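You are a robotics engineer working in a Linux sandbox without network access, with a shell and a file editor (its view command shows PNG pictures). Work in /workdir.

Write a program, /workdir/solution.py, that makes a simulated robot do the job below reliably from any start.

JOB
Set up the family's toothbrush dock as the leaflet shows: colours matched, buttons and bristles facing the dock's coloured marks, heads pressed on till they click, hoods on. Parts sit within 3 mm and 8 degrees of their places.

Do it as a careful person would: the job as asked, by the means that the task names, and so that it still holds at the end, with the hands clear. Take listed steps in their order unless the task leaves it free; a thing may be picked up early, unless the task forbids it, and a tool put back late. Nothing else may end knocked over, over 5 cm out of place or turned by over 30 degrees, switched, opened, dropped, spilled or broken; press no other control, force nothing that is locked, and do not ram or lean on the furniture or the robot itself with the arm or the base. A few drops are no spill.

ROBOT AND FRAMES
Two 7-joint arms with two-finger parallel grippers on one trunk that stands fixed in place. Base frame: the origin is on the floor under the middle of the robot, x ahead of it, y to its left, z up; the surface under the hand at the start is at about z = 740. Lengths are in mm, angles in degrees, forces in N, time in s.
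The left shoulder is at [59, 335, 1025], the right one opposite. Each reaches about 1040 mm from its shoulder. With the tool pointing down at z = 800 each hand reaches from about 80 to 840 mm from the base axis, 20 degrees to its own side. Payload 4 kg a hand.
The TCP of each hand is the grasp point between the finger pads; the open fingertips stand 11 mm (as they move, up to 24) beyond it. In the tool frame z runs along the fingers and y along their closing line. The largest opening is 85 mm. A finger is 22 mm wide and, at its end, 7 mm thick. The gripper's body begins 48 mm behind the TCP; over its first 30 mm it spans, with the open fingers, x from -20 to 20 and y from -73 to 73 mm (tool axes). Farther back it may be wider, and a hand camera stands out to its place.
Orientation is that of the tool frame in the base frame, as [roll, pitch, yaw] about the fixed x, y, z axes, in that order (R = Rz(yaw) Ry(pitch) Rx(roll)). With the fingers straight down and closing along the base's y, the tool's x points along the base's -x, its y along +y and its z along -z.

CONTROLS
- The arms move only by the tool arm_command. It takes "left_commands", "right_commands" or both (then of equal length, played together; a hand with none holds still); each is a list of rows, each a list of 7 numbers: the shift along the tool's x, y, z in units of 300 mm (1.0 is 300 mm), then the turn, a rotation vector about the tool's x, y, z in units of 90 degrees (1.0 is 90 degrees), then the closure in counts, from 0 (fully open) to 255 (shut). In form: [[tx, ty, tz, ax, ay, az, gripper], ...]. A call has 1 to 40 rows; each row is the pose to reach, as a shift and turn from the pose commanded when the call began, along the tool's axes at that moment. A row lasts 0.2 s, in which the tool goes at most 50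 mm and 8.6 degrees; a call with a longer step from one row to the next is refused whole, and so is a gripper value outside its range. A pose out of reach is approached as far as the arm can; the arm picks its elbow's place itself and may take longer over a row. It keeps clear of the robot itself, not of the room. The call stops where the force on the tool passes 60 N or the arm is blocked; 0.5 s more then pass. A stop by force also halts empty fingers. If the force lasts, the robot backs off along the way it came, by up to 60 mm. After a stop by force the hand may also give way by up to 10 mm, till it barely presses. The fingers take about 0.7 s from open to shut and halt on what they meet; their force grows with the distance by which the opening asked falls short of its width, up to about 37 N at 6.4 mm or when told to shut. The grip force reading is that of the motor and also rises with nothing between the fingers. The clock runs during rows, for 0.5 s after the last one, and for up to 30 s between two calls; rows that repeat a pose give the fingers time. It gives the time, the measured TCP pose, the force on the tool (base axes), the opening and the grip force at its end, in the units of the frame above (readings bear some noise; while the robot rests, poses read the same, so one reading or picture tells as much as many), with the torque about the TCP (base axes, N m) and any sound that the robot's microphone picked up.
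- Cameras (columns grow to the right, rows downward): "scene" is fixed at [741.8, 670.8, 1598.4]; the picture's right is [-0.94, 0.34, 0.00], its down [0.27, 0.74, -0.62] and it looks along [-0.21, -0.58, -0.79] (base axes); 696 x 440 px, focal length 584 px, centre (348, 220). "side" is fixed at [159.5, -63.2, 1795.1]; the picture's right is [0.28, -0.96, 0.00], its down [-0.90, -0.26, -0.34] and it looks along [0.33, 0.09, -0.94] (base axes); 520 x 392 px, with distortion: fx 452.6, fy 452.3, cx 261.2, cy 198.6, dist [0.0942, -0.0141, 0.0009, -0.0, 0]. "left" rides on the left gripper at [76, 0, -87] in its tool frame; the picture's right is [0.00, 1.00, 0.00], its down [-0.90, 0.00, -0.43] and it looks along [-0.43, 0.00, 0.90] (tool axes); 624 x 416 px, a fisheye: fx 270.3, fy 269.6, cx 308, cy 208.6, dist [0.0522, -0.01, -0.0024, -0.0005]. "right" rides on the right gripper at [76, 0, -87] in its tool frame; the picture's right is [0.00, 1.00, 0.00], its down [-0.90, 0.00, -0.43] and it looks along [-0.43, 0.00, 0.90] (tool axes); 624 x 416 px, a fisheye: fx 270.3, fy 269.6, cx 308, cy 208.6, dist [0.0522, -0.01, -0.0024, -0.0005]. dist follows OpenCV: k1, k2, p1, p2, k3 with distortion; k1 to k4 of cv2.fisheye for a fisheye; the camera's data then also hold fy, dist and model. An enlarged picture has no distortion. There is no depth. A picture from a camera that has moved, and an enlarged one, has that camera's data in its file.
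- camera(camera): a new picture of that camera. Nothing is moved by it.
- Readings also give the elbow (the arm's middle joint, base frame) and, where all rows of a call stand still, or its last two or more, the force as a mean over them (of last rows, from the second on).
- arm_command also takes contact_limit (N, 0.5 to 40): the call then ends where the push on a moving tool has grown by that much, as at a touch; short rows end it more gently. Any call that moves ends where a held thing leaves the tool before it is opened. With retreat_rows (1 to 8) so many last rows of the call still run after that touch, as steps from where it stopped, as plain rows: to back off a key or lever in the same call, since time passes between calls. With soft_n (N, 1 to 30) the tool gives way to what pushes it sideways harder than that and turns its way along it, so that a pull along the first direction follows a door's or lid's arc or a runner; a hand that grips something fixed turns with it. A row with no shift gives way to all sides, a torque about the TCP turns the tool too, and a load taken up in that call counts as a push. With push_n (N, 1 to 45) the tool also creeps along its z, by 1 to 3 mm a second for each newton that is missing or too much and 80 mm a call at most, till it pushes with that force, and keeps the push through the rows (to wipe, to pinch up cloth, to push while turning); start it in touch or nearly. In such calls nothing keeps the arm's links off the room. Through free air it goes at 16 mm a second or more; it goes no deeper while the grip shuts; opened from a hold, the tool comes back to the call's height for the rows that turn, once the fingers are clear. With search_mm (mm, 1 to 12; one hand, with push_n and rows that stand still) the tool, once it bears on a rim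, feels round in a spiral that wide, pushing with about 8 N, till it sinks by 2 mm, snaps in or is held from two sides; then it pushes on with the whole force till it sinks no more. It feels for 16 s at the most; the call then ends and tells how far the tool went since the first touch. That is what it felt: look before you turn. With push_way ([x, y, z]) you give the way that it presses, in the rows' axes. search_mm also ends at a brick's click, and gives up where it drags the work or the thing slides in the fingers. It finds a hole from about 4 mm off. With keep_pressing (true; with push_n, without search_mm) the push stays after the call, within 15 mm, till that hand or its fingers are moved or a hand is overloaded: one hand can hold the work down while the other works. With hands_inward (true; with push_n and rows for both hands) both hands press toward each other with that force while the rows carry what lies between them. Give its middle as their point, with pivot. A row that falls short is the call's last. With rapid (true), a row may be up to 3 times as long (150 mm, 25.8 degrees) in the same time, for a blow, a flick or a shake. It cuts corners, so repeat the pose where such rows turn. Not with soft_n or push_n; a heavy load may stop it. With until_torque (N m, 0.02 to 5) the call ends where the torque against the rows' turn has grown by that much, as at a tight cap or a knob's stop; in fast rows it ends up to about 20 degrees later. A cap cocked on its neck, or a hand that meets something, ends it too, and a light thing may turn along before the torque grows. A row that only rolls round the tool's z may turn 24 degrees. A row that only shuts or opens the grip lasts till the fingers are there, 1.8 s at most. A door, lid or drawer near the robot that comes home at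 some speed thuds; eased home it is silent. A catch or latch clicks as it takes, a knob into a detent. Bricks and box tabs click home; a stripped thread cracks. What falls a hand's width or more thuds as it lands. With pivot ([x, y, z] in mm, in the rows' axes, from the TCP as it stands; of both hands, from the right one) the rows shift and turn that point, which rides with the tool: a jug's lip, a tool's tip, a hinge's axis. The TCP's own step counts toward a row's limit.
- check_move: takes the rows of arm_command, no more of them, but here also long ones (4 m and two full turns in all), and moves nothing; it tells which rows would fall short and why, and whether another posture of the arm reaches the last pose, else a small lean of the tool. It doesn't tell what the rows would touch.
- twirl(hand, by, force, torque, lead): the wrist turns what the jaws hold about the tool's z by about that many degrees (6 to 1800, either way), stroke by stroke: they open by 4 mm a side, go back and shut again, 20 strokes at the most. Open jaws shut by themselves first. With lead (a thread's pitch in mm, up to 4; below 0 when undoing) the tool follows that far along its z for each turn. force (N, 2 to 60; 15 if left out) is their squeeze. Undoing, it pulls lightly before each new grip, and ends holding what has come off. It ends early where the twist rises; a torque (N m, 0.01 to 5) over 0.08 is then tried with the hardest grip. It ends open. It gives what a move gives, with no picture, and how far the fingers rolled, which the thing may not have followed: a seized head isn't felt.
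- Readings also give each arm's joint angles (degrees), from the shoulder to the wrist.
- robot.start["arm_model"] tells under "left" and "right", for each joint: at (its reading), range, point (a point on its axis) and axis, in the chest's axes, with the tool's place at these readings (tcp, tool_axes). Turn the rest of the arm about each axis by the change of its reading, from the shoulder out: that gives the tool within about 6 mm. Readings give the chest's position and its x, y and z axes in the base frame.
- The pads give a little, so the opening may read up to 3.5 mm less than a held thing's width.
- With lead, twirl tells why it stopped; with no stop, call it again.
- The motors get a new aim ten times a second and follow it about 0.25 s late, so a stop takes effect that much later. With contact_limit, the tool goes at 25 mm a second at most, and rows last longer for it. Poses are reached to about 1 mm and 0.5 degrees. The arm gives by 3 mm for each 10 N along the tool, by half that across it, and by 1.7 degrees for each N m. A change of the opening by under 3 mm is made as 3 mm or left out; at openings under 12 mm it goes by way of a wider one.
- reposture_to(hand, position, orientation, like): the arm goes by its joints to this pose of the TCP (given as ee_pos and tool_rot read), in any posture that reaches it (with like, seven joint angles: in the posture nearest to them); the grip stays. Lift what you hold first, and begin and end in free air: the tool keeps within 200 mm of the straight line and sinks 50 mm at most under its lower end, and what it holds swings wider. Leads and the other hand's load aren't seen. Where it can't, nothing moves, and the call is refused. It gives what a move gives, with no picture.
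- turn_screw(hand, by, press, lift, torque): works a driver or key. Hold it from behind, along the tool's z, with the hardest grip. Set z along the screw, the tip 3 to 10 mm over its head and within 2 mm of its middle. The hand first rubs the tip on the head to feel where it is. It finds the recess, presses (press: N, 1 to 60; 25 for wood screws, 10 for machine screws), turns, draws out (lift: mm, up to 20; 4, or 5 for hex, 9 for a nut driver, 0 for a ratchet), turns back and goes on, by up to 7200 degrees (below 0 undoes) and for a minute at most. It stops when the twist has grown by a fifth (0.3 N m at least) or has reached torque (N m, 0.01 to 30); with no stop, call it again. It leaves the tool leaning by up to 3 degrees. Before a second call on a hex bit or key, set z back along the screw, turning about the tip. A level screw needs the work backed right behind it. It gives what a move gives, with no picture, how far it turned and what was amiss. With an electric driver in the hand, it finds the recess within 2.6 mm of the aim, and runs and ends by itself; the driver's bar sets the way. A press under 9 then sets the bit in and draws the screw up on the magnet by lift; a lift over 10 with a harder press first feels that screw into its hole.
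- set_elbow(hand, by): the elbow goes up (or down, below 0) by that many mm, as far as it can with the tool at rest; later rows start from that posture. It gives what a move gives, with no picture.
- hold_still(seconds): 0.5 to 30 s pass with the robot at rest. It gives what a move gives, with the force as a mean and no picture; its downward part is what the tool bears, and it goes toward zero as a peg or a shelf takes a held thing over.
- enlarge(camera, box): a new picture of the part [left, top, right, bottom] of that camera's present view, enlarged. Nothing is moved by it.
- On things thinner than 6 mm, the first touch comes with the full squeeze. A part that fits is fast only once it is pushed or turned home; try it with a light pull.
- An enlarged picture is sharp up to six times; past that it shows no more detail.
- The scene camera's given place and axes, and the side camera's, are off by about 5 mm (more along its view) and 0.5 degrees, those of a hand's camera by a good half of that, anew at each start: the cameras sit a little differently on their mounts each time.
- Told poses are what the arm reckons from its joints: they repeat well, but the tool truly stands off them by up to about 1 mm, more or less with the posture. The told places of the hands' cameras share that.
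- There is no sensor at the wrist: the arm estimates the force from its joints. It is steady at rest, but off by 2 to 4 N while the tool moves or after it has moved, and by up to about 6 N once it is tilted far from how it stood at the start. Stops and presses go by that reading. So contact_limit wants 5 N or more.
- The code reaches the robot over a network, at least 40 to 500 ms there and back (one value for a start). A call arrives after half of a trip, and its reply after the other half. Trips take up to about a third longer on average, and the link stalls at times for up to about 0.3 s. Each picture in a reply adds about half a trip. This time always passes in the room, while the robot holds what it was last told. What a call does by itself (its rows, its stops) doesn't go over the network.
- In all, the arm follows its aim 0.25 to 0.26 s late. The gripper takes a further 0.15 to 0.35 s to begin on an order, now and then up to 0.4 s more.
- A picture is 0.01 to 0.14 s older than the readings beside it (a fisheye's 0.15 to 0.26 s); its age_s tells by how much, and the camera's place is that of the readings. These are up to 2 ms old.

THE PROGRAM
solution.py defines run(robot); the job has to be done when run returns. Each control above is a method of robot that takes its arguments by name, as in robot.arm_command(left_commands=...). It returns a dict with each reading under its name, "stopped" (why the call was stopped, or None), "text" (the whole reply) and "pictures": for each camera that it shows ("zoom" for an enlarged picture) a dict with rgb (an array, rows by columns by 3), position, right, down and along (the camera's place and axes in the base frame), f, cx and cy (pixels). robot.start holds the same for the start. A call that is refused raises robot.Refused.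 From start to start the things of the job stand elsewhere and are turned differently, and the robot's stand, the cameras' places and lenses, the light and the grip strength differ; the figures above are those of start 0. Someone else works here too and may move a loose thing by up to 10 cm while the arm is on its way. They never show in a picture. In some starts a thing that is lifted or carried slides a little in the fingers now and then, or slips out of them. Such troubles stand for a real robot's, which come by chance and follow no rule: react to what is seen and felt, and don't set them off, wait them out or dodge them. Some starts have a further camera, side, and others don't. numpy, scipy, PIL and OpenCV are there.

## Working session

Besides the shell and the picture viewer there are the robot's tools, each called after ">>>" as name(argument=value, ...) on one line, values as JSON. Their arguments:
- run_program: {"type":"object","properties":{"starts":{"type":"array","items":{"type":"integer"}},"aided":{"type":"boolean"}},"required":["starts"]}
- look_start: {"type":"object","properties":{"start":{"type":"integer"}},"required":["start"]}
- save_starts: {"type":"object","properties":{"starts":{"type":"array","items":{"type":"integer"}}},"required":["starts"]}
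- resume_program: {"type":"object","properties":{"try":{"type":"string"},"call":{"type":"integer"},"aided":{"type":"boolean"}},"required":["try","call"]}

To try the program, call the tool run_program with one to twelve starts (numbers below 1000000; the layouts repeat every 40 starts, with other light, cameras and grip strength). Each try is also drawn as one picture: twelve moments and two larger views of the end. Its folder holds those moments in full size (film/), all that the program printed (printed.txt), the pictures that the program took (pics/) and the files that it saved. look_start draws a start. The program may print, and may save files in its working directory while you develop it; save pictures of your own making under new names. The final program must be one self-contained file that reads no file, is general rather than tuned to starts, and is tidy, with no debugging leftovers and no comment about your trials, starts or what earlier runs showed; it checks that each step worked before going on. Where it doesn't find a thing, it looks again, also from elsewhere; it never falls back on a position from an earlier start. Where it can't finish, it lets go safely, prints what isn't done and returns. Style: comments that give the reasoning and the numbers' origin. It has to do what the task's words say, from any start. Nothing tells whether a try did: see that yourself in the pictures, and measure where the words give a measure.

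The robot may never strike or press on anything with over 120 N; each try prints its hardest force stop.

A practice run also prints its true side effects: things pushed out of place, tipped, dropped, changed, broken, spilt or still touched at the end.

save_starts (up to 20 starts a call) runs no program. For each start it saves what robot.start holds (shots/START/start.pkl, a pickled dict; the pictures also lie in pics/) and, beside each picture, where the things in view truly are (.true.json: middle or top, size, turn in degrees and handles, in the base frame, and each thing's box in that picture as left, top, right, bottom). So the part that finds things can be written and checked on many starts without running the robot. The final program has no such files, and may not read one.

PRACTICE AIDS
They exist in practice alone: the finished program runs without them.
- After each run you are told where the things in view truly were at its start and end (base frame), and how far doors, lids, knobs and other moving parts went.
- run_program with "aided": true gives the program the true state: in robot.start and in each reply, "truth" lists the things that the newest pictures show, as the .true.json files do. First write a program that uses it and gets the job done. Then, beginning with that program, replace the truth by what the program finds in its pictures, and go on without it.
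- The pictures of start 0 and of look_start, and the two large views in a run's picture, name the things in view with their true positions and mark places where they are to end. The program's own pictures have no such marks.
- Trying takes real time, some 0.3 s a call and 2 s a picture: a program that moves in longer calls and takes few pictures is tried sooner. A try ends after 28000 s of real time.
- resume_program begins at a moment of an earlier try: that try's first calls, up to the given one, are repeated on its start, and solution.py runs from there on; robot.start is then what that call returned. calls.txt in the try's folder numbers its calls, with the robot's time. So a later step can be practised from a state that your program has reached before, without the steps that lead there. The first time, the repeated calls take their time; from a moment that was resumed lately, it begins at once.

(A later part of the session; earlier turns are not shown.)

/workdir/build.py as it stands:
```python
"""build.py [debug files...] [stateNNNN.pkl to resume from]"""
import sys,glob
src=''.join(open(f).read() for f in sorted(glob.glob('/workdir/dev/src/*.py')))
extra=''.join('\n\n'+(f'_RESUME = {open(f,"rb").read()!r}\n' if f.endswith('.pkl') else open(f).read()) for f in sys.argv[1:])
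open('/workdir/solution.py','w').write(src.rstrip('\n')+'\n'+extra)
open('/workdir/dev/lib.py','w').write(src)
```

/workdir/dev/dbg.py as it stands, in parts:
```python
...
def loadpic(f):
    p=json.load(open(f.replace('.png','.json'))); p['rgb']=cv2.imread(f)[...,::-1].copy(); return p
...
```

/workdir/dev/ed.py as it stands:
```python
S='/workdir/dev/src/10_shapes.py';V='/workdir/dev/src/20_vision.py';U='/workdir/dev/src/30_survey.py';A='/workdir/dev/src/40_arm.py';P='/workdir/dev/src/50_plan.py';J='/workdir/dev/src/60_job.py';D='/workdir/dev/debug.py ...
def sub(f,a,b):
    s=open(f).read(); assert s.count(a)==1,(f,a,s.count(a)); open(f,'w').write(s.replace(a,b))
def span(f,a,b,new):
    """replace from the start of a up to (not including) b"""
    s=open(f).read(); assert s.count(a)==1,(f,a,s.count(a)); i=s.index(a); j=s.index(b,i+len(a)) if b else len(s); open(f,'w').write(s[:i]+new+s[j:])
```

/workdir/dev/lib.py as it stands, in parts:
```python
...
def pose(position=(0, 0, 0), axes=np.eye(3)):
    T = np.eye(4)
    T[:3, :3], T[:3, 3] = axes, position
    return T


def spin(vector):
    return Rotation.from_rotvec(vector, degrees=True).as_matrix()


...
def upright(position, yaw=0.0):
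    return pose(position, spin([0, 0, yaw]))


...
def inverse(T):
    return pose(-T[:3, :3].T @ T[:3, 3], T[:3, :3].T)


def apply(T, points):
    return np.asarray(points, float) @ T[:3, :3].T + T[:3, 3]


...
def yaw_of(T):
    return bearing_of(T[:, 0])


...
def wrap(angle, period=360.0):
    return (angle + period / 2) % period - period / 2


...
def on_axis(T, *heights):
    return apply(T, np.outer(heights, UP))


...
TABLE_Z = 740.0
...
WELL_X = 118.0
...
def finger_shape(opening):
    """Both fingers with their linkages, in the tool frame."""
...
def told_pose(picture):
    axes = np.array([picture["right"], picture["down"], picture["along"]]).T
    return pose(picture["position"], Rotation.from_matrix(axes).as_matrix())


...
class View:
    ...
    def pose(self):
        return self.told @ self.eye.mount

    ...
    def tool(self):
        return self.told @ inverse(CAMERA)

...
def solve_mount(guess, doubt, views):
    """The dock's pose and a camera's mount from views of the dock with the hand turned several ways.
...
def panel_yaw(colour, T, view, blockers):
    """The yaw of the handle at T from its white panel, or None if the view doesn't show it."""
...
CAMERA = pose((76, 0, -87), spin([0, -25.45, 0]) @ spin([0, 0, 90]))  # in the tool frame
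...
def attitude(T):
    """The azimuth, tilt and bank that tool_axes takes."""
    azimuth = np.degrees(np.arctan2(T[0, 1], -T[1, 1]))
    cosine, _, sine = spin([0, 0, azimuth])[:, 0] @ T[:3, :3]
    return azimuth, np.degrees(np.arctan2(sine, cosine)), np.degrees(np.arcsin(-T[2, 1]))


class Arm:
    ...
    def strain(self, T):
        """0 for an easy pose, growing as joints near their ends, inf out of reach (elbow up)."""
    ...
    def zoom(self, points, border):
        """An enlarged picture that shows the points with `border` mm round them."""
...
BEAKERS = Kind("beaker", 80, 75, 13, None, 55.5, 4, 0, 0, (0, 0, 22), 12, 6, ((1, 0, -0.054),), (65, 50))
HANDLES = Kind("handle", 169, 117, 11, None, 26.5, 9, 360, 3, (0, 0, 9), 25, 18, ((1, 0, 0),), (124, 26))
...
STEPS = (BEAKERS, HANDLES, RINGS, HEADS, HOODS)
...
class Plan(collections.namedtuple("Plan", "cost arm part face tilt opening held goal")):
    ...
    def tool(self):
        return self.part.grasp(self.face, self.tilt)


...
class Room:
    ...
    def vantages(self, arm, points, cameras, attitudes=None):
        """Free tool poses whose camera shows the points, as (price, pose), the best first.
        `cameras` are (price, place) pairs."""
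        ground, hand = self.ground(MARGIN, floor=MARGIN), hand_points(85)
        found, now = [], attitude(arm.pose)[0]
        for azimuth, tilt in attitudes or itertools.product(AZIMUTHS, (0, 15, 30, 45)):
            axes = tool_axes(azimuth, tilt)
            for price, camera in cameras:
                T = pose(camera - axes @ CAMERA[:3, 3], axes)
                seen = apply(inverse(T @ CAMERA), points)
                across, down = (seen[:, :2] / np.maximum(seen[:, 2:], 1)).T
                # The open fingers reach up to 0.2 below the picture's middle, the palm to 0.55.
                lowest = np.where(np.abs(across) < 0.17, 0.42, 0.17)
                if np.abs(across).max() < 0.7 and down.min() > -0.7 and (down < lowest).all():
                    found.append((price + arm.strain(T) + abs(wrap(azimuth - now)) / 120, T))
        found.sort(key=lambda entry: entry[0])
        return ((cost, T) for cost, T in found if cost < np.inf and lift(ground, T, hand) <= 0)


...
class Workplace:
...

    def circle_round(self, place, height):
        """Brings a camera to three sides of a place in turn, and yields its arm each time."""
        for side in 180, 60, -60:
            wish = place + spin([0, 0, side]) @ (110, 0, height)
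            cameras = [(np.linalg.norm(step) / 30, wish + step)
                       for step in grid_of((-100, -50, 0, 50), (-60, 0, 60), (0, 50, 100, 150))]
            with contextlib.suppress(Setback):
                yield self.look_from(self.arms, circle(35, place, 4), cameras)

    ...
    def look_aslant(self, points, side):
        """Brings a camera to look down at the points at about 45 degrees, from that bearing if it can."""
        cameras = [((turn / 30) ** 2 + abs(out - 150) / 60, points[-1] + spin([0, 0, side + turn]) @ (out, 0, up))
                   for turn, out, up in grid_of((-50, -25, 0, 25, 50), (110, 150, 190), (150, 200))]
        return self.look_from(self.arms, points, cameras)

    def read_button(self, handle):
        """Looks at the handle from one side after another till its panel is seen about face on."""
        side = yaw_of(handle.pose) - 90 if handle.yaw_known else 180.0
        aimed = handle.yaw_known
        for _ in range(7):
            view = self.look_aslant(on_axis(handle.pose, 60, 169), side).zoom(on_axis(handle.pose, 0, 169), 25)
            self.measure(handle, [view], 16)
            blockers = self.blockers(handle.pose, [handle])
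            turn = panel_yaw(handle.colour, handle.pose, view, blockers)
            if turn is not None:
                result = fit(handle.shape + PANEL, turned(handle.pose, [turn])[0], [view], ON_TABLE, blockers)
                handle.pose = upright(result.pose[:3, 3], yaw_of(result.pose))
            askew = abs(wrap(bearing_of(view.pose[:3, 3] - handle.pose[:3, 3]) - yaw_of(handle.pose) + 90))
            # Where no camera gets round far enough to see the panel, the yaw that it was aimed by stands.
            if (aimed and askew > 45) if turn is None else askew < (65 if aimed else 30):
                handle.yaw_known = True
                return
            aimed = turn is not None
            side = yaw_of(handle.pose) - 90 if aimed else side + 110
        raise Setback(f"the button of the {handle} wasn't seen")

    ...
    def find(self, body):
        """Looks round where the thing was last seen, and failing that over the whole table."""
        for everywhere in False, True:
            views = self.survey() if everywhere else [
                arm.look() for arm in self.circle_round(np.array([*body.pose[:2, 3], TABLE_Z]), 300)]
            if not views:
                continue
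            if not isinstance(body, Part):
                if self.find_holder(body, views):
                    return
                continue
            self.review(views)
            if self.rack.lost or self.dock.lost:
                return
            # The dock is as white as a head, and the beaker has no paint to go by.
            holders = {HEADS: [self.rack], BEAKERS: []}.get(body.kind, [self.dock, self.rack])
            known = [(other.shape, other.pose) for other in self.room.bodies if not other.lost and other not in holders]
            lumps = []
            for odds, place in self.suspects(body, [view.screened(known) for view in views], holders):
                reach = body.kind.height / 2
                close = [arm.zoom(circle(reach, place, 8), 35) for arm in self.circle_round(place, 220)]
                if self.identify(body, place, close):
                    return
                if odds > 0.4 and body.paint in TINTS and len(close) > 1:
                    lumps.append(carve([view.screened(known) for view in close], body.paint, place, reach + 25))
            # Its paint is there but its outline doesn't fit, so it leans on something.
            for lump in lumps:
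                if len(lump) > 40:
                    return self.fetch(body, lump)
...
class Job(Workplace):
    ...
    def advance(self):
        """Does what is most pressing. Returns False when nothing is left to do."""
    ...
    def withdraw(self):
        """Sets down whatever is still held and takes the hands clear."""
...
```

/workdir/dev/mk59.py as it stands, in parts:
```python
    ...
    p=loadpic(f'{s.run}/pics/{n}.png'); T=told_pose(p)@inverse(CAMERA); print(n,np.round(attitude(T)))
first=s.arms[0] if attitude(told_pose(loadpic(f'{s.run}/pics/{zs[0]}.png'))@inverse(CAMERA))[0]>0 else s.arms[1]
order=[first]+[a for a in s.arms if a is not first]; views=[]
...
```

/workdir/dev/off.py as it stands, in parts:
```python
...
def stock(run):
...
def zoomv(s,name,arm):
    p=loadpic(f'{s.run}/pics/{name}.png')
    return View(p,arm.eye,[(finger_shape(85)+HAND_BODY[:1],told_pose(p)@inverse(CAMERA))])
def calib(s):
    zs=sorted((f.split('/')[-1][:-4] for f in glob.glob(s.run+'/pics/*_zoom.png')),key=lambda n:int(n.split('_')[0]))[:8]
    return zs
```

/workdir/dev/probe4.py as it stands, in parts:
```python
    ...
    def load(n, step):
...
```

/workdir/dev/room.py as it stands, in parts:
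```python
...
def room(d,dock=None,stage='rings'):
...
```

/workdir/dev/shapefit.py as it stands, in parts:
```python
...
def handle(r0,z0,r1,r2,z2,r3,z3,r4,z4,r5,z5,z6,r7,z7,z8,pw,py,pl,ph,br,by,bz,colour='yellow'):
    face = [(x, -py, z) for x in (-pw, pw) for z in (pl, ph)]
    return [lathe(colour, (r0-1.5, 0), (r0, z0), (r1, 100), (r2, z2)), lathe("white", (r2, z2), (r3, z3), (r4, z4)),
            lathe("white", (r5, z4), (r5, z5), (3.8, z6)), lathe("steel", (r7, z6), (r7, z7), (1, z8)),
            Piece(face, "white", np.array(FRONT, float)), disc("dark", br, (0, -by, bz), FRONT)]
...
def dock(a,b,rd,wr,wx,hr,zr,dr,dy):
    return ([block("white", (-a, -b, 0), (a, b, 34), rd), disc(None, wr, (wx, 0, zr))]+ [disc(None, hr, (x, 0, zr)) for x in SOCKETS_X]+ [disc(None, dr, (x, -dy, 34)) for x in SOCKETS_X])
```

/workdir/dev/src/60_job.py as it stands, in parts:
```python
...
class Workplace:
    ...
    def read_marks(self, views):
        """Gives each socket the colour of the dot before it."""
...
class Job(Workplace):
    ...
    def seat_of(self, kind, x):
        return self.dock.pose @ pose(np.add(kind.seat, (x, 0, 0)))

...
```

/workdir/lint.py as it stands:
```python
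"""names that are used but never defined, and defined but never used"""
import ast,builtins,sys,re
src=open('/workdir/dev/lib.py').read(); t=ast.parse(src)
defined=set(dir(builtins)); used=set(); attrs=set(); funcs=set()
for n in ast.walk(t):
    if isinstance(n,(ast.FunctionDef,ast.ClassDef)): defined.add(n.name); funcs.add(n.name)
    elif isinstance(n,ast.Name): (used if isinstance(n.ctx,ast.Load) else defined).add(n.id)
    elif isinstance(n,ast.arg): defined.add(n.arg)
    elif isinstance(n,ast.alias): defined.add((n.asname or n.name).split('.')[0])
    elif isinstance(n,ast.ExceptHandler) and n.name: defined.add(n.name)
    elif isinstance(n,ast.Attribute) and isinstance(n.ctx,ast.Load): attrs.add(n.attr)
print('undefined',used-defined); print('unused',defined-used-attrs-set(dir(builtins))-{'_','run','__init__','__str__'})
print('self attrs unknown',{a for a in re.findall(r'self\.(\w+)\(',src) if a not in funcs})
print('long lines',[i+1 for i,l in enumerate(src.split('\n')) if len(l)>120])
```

```bash
cd /workdir/runs/061_start3352 && awk '{printf "%s:%s ",$1,substr($4,1,4)}' calls.txt | cut -c1600-5200; echo; ls pics | grep png | tail -95 | tr '\n' ' '
```

```text
ec 191:arm_ 192:enla 193:chec 194:chec 195:arm_ 196:enla 197:arm_ 198:arm_ 199:enla 200:arm_ 201:arm_ 202:chec 203:arm_ 204:enla 205:arm_ 206:arm_ 207:arm_ 208:arm_ 209:arm_ 210:arm_ 211:set_ 212:chec 213:chec 214:arm_ 215:enla 216:arm_ 217:arm_ 218:enla 219:arm_ 220:arm_ 221:chec 222:arm_ 223:arm_ 224:enla 225:enla 226:arm_ 227:arm_ 228:arm_ 229:arm_ 230:arm_ 231:arm_ 232:chec 233:arm_ 234:enla 235:chec 236:arm_ 237:enla 238:arm_ 239:chec 240:chec 241:arm_ 242:enla 243:arm_ 244:arm_ 245:enla 246:arm_ 247:arm_ 248:chec 249:arm_ 250:enla 251:arm_ 252:arm_ 253:arm_ 254:arm_ 255:arm_ 256:arm_ 257:chec 258:chec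 259:arm_ 260:enla 261:arm_ 262:arm_ 263:enla 264:arm_ 265:arm_ 266:chec 267:arm_ 268:enla 269:arm_ 270:arm_ 271:arm_ 272:arm_ 273:arm_ 274:chec 275:arm_ 276:enla 277:chec 278:arm_ 279:enla 280:chec 281:arm_ 282:enla 283:chec 284:arm_ 285:enla 286:chec 287:arm_ 288:enla 289:chec 290:arm_ 291:enla 292:chec 293:arm_ 294:enla 295:chec 296:arm_ 297:enla 298:chec 299:arm_ 300:enla 301:chec 302:arm_ 303:enla 304:chec 305:arm_ 306:enla 307:chec 308:arm_ 309:enla 310:chec 311:arm_ 312:enla 313:chec 314:arm_ 315:enla 316:chec 317:arm_ 318:enla 319:chec 320:arm_ 321:enla 322:chec 323:arm_ 324:enla 325:chec 326:arm_ 327:enla 328:chec 329:arm_ 330:enla 331:chec 332:arm_ 333:enla 334:chec 335:arm_ 336:enla 337:chec 338:arm_ 339:enla 340:chec 341:arm_ 342:enla 343:chec 344:arm_ 345:enla 346:chec 347:arm_ 348:enla 349:chec 350:arm_ 351:enla 352:chec 353:arm_ 354:enla 355:chec 356:arm_ 357:enla 358:chec 359:arm_ 360:enla 361:chec 362:arm_ 363:enla 364:chec 365:arm_ 366:enla 367:chec 368:arm_ 369:enla 370:chec 371:arm_ 372:enla 373:chec 374:arm_ 375:enla 376:chec 377:arm_ 378:enla 379:chec 380:arm_ 381:enla 382:chec 383:arm_ 384:enla 385:chec 386:arm_ 387:enla 388:chec 389:arm_ 390:enla 391:chec 392:arm_ 393:enla 394:chec 395:arm_ 396:enla 397:chec 398:arm_ 399:enla 400:chec 401:arm_ 402:enla 403:chec 404:arm_ 405:enla 406:chec 407:arm_ 408:enla 409:chec 410:arm_ 411:enla 412:chec 413:arm_ 414:enla 415:chec 416:arm_ 417:enla 418:chec 419:arm_ 420:enla 421:chec 422:arm_ 423:enla 424:chec 425:arm_ 426:enla 427:chec 428:arm_ 429:enla 430:chec 431:arm_ 432:enla 433:chec 434:arm_ 435:enla 436:chec 437:arm_ 438:enla 439:chec 440:arm_ 441:enla 442:chec 443:arm_ 444:enla 445:chec 446:arm_ 447:enla 448:chec 449:arm_ 450:enla 451:chec 452:arm_ 453:enla 454:chec 455:arm_ 456:enla 457:chec 458:arm_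 459:enla 460:chec 461:arm_ 462:enla 463:arm_ 464:set_ 

157_zoom.png 161_zoom.png 168_zoom.png 169_zoom.png 179_zoom.png 184_zoom.png 190_zoom.png 193_zoom.png 199_zoom.png 202_zoom.png 210_left.png 213_left.png 216_left.png 219_zoom.png 222_zoom.png 226_zoom.png 229_zoom.png 234_zoom.png 237_zoom.png 242_zoom.png 254_zoom.png 257_zoom.png 264_zoom.png 265_zoom.png 275_zoom.png 278_zoom.png 283_zoom.png 286_zoom.png 292_zoom.png 303_zoom.png 306_zoom.png 311_zoom.png 320_zoom.png 323_zoom.png 326_zoom.png 329_zoom.png 332_zoom.png 335_zoom.png 338_zoom.png 342_zoom.png 345_zoom.png 348_zoom.png 351_zoom.png 354_zoom.png 357_zoom.png 360_zoom.png 364_zoom.png 367_zoom.png 370_zoom.png 373_zoom.png 376_zoom.png 379_zoom.png 382_zoom.png 385_zoom.png 389_zoom.png 392_zoom.png 395_zoom.png 398_zoom.png 401_zoom.png 404_zoom.png 407_zoom.png 411_zoom.png 414_zoom.png 417_zoom.png 420_zoom.png 423_zoom.png 426_zoom.png 429_zoom.png 432_zoom.png 435_zoom.png 439_zoom.png 442_zoom.png 445_zoom.png 448_zoom.png 451_zoom.png 454_zoom.png 457_zoom.png 460_zoom.png 464_zoom.png 467_zoom.png 470_zoom.png 473_zoom.png 476_zoom.png 479_zoom.png 482_zoom.png 485_zoom.png 488_zoom.png 492_zoom.png 495_zoom.png 498_zoom.png 501_zoom.png 504_zoom.png 507_zoom.png 510_zoom.png 513_zoom.png 
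```

View /workdir/runs/061_start3352/film.png

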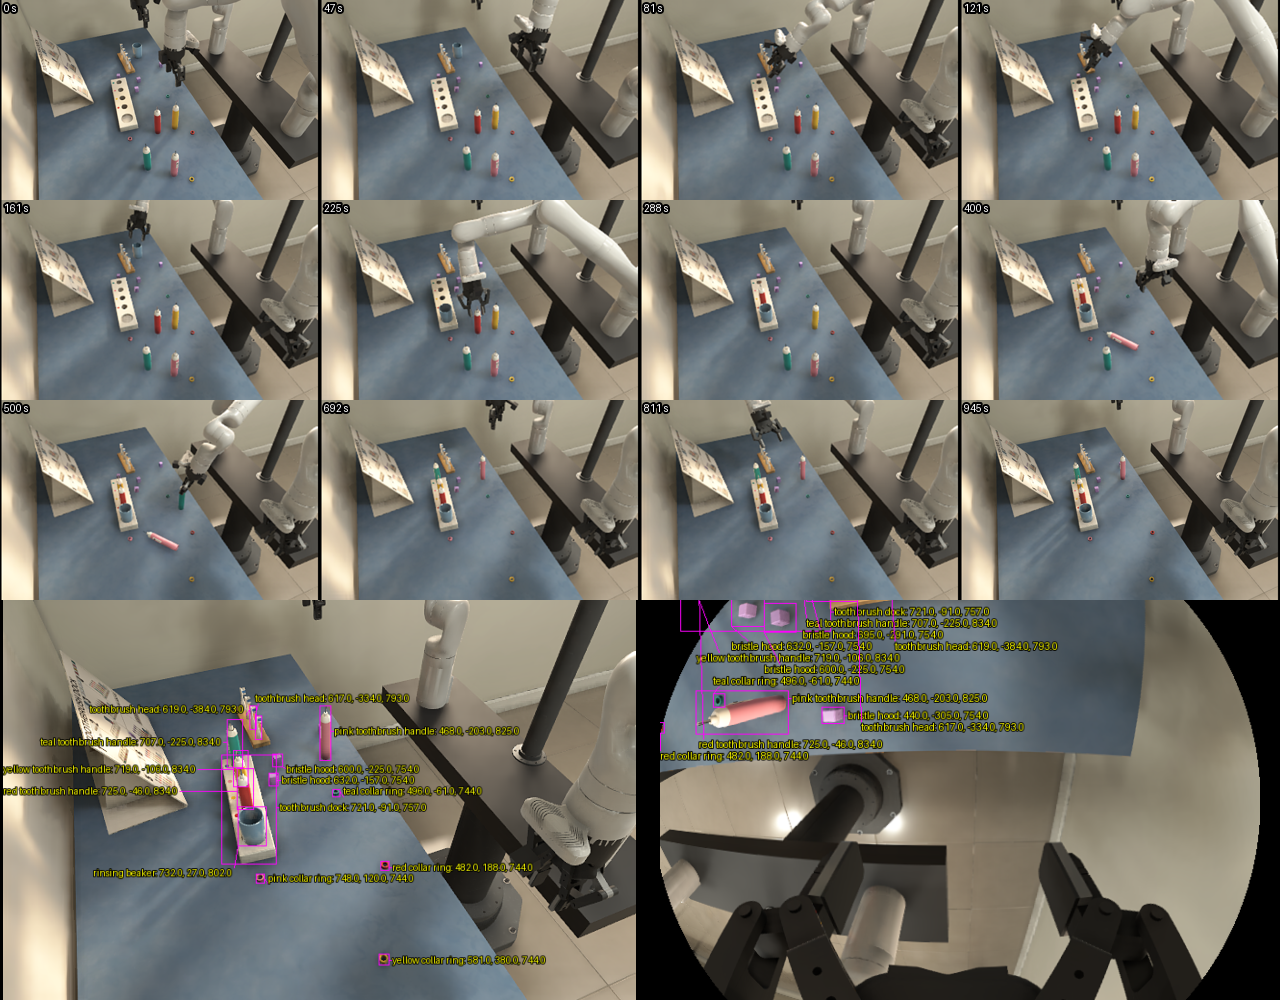

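```bash
cd /workdir && sed -n '/^def panel_yaw/,/^def looks_hollow/p' dev/src/20_vision.py; cat mont.py
```

```text
def panel_yaw(colour, T, view, blockers):
    """The yaw of the handle at T from its white panel, or None if the view doesn't show it."""
    turns = np.arange(0, 360, 3.0)
    outward = np.array([spin([0, 0, a]) @ FRONT for a in turns])

    def painted(heights):
        points = apply(T, 13.7 * outward[:, None] + np.outer(heights, UP)).reshape(-1, 3)
        like = sample(view.likeness(colour), view.pixels(points))
        return np.where(view.hidden(points, blockers), 0.5, like).reshape(len(turns), -1).mean(axis=1)

    # A highlight runs the whole length of the body, while the panel has paint above and below it.
    bare = painted([55, 60, 65, 115, 119]) - painted([73, 79, 84, 90, 94, 107])
    towards = unit((apply(inverse(T), view.pose[:3, 3]) * (1, 1, 0)))
    score = ndimage.uniform_filter1d(bare * (outward @ towards > 0.2), 13, mode="wrap")  # 39 degrees wide
    return turns[score.argmax()] if score.max() > 0.35 else None


def looks_hollow(view, middle):
import sys
from PIL import Image, ImageDraw
def mont(files,out,cols=2,scale=1.0,label=True):
    ims=[Image.open(f).convert('RGB') for f in files]
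    ims=[i.resize((int(i.width*scale),int(i.height*scale)),Image.LANCZOS) for i in ims]
    w=max(i.width for i in ims);h=max(i.height for i in ims)
    rows=(len(ims)+cols-1)//cols
    M=Image.new('RGB',(w*cols,h*rows))
    for k,i in enumerate(ims):
        if label: ImageDraw.Draw(i).text((3,3),'/'.join(files[k].split('/')[-3::2]),fill=(255,255,0))
        M.paste(i,((k%cols)*w,(k//cols)*h))
    M.save(out)
if __name__=='__main__':
    mont(sys.argv[4:],sys.argv[1],int(sys.argv[2]),float(sys.argv[3]))
```

```bash
cd /workdir && R=runs/061_start3352/pics; python3 mont.py dev/m3352.png 4 0.45 $R/{320,323,326,329,332,335,338,342}_zoom.png; python3 - <<'EOF'
import json,numpy as np
for n in (320,323,326,329,332,335,338,342,345,348,351):
    d=json.load(open(f'/workdir/runs/061_start3352/pics/{n}_zoom.json')); p=np.array(d['position']); v=p[:2]-(468,-203)
    print(n,p.round(),'bearing',round(np.degrees(np.arctan2(v[1],v[0]))),'out',round(np.hypot(*v)))
EOF
```

```text
320 [ 320. -201. 1109.] bearing 179 out 148
323 [ 520. -343. 1110.] bearing -70 out 149
326 [ 618. -222. 1111.] bearing -7 out 151
329 [ 434.  -58. 1058.] bearing 103 out 149
332 [ 343. -283. 1111.] bearing -147 out 149
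335 [ 588. -294. 1108.] bearing -37 out 151
338 [ 618. -220. 1111.] bearing -7 out 151
342 [ 319. -203. 1110.] bearing -180 out 149
345 [ 519. -344. 1111.] bearing -70 out 150
348 [ 617. -221. 1110.] bearing -7 out 150
351 [ 435.  -56. 1060.] bearing 103 out 150
```

View /workdir/dev/m3352.png

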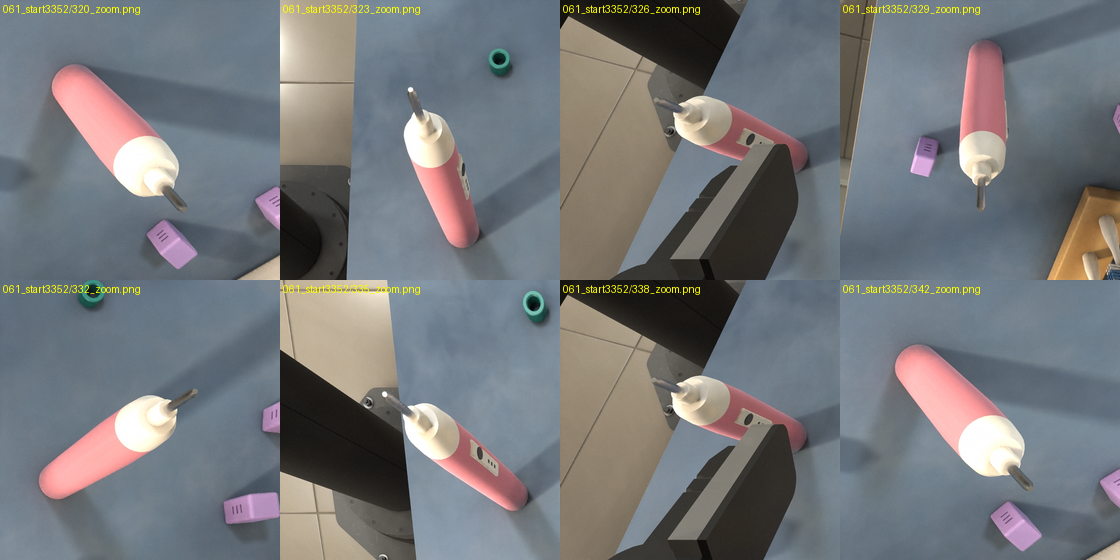

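```bash
cd /workdir/dev && cat > t3352.py <<'EOF'
from off import *
s=stock('061_start3352')
zs=calib(s); D=upright((721,-91,740),84)
first=s.arms[0] if attitude(told_pose(loadpic(f'{s.run}/pics/{zs[0]}.png'))@inverse(CAMERA))[0]>0 else s.arms[1]
order=[first]+[a for a in s.arms if a is not first]; views=[]
for a,names,doubt in zip(order,(zs[:4],zs[4:]),(8,1)):
    v=[zoomv(s,n,a) for n in names]; D,a.eye.mount=solve_mount(D,doubt,v); D=upright((*D[:2,3],740),yaw_of(D)); views+=v
    print(a.side,D[:3,3],yaw_of(D),a.eye.mount[:3,3])
s.dock.pose=D; s.read_marks(views); print(s.colours)
H=upright((468,-203,740),0)
for n in (323,326,335):
    v=zoomv(s,f'{n}_zoom',s.arms[0]); p=apply(inverse(v.tool@CAMERA),on_axis(H,60,80,100,120,169))
    print(n,np.round(attitude(v.tool)),np.round(p[:,:2]/p[:,2:],2).tolist(),panel_yaw('pink',H,v,[]))
# where the fingers are in the picture
for piece in finger_shape(85)[:4]:
    p=apply(inverse(CAMERA),piece.corners); q=p[:,:2]/p[:,2:]; print(np.round(q[np.argsort(q[:,1])][:4],2).tolist())
for p in s.parts:
    if p.kind is BEAKERS: x=WELL_X
    elif p.kind is HANDLES and p.colour!='pink': x=[k for k,v in s.colours.items() if v==p.colour][0]
    else: continue
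    p.pose=s.seat_of(p.kind,x); p.socket=x; p.checked=True; p.yaw_known=True
[p for p in s.parts if p.kind is HANDLES and p.colour=='pink'][0].pose=H
d = dict(arms=[(a.eye.mount, a.eye.table_tint, a.shift, a.commanded, 85) for a in s.arms], table=np.packbits(s.room.table), colours=s.colours,
         fixed=[(b.pose, b.lost) for b in (s.dock, s.rack, s.leaflet)],
         parts=[(STEPS.index(p.kind), p.colour, p.pose, {k: v for k, v in vars(p).items() if isinstance(v, (bool, float, int, type(None), np.floating)) and k != 'colour'}) for p in s.parts])
pickle.dump(d,open('state3352.pkl','wb'))
EOF
python3 t3352.py; grep -n "look_aslant\|look_from(" src/60_job.py
```

```text
right [721.48 -90.01 740.  ] 84.32936522625705 [ 1.95 -0.07  3.61]
left [720.6 -90.5 740. ] 84.33518352362238 [-1.8  -1.92  1.04]
{-135.0: 'teal', -75.0: 'pink', -15.0: 'yellow', 45.0: 'red'}
323 [90. 30.  0.] [[-0.16, -0.36], [-0.17, -0.39], [-0.18, -0.42], [-0.19, -0.46], [-0.24, -0.59]] 81.0
326 [105.  45.   0.] [[-0.45, 0.16], [-0.48, 0.15], [-0.51, 0.14], [-0.55, 0.12], [-0.67, 0.07]] None
335 [90. 15.  0.] [[-0.41, -0.51], [-0.45, -0.53], [-0.48, -0.56], [-0.52, -0.59], [-0.66, -0.7]] 87.0
[[-0.37, 0.14], [-0.43, 0.14], [-0.34, 0.29], [-0.39, 0.29]]
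[[0.37, 0.14], [0.43, 0.14], [0.34, 0.29], [0.39, 0.29]]
[[-0.43, 0.18], [-0.53, 0.24], [-0.4, 0.28], [-0.5, 0.35]]
[[0.43, 0.18], [0.53, 0.24], [0.4, 0.28], [0.5, 0.35]]
65:    def look_from(self, arms, points, cameras, attitudes=None):
87:                yield self.look_from(self.arms, circle(35, place, 4), cameras)
121:                self.look_from([arm], middle, cameras, attitudes)
225:    def look_aslant(self, points, side):
229:        return self.look_from(self.arms, points, cameras)
236:            view = self.look_aslant(on_axis(handle.pose, 60, 169), side).zoom(on_axis(handle.pose, 0, 169), 25)
713:                view = self.look_aslant(points, side).zoom(points, 30)
```

```bash
cd /workdir/dev && cat > e62.py <<'EOF'
from ed import *
sub(P,'''                # The open fingers reach up to 0.2 below the picture's middle, the palm to 0.55.
                lowest = np.where(np.abs(across) < 0.17, 0.42, 0.17)
                if np.abs(across).max() < 0.7 and down.min() > -0.7 and (down < lowest).all():
                    found.append((price + arm.strain(T) + abs(wrap(azimuth - now)) / 120, T))
''','''                # The open fingers reach up to 0.14 below the picture's middle, the palm between them to
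                # 0.55. A thing that is near a fingertip in the picture is likely to be hidden in part.
                aside = np.abs(across) > 0.17
                if np.abs(across).max() < 0.7 and down.min() > -0.7 and (down < np.where(aside, 0.17, 0.42)).all():
                    hidden = (down[aside] > 0.06).any()
                    found.append((price + 3 * hidden + arm.strain(T) + abs(wrap(azimuth - now)) / 120, T))
''')
sub(J,'''        aimed = handle.yaw_known
        for _ in range(7):
            view = self.look_aslant(on_axis(handle.pose, 60, 169), side).zoom(on_axis(handle.pose, 0, 169), 25)
''','''        aimed = sighted = handle.yaw_known
        for _ in range(7):
            arm = self.look_aslant(on_axis(handle.pose, 60, 169), side)
            view = arm.zoom(on_axis(handle.pose, 0, 169), 25)
''')
sub(J,'''askew < (65 if aimed else 30):
                handle.yaw_known = True
                return
            aimed = turn is not None
''','''askew < (65 if sighted else 30):
                handle.yaw_known = True
                return
            if aimed and turn is None:  # something may hide it from there
                arm.shunned.append(arm.pose)
            aimed = turn is not None
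            sighted = sighted or aimed
''')
sub(J,'''    def circle_round(self, place, height):
        """Brings a camera to three sides of a place in turn, and yields its arm each time."""
        for side in 180, 60, -60:
            wish = place + spin([0, 0, side]) @ (110, 0, height)
''','''    def circle_round(self, place, height, searches):
        """Brings a camera to three sides of a place in turn, and yields its arm each time.
        After each fruitless search they are other sides."""
        for side in 180, 60, -60:
            wish = place + spin([0, 0, side + 45 * searches]) @ (110, 0, height)
''')
sub(J,"self.circle_round(np.array([*body.pose[:2, 3], TABLE_Z]), 300)]","self.circle_round(np.array([*body.pose[:2, 3], TABLE_Z]), 300, body.searches)]")
sub(J,"self.circle_round(place, 220)]","self.circle_round(place, 220, body.searches)]")
EOF
python3 e62.py; cat > hook62.py <<'EOF'
def _HOOK(s):
    h=[p for p in s.parts if p.kind is HANDLES and p.colour=='pink'][0]
    for _ in range(12):
        try: s.advance()
        except Setback as e: print(e)
        if h.checked: break
    print('checked', h.checked)
    s.withdraw()
EOF
cd .. && python3 build.py dev/debug.py dev/state3352.pkl dev/hook62.py && python3 lint.py
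```

```text
undefined set()
unused set()
self attrs unknown set()
long lines []
```

>>> resume_program(try="061_start3352", call=464)

```text
start 3352: the program ran to its end; ended at 1017 s after 37 calls; force stops 0; side effects: none; picture: runs/062_start3352/film.png
truly, at the start (base frame, mm): toothbrush dock middle [721.0, -91.0, 757.0], turned 84.0 degrees; rinsing beaker middle [534.0, -450.0, 780.0], turned -16.0 degrees; teal toothbrush handle middle [718.0, 273.0, 825.0], turned -89.0 degrees; teal collar ring middle [496.0, -61.0, 744.0], turned 176.0 degrees; bristle hood middle [695.0, -291.0, 754.0], turned -18.0 degrees; pink toothbrush handle middle [634.0, 334.0, 825.0], turned -164.0 degrees; pink collar ring middle [748.0, 120.0, 744.0], turned 155.0 degrees; bristle hood middle [632.0, -157.0, 754.0], turned -96.0 degrees; yellow toothbrush handle middle [542.0, 131.0, 825.0], turned -51.0 degrees; yellow collar ring middle [581.0, 380.0, 744.0], turned 152.0 degrees; bristle hood middle [600.0, -225.0, 754.0], turned -86.0 degrees; red toothbrush handle middle [622.0, 126.0, 825.0], turned -109.0 degrees; red collar ring middle [482.0, 188.0, 744.0], turned -57.0 degrees; bristle hood middle [440.0, -305.0, 754.0], turned 176.0 degrees; toothbrush head middle [617.0, -334.0, 793.0], turned -88.0 degrees; toothbrush head middle [619.0, -384.0, 793.0], turned -88.0 degrees
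truly, at the end (base frame, mm): toothbrush dock middle [721.0, -91.0, 757.0], turned 84.0 degrees; rinsing beaker middle [732.0, 27.0, 802.0], turned -6.0 degrees; teal toothbrush handle middle [707.0, -225.0, 834.0], turned 83.0 degrees; teal collar ring middle [496.0, -61.0, 744.0], turned 176.0 degrees; bristle hood middle [695.0, -291.0, 754.0], turned -18.0 degrees; pink toothbrush handle middle [714.0, -165.0, 834.0], turned 84.0 degrees; pink collar ring middle [748.0, 120.0, 744.0], turned 155.0 degrees; bristle hood middle [632.0, -157.0, 754.0], turned -96.0 degrees; yellow toothbrush handle middle [719.0, -106.0, 834.0], turned 84.0 degrees; yellow collar ring middle [581.0, 380.0, 744.0], turned 152.0 degrees; bristle hood middle [600.0, -225.0, 754.0], turned -86.0 degrees; red toothbrush handle middle [725.0, -46.0, 834.0], turned 84.0 degrees; red collar ring middle [482.0, 188.0, 744.0], turned -57.0 degrees; bristle hood middle [440.0, -305.0, 754.0], turned 176.0 degrees; toothbrush head middle [617.0, -334.0, 793.0], turned -88.0 degrees; toothbrush head middle [619.0, -384.0, 793.0], turned -88.0 degrees
checked True
```

```bash
cd /workdir && python3 build.py && python3 lint.py && md5sum solution.py && cp solution.py bak/solution_063.py && rm -rf bak/src_063 && cp -r dev/src bak/src_063; grep -c "pickle\|_HOOK" solution.py; ls -d runs/*start3[5-9][0-9][0-9] 2>/dev/null
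```

```text
undefined set()
unused set()
self attrs unknown set()
long lines []
829df17dd5c1fc915823327fac8a20dd  solution.py
0
```

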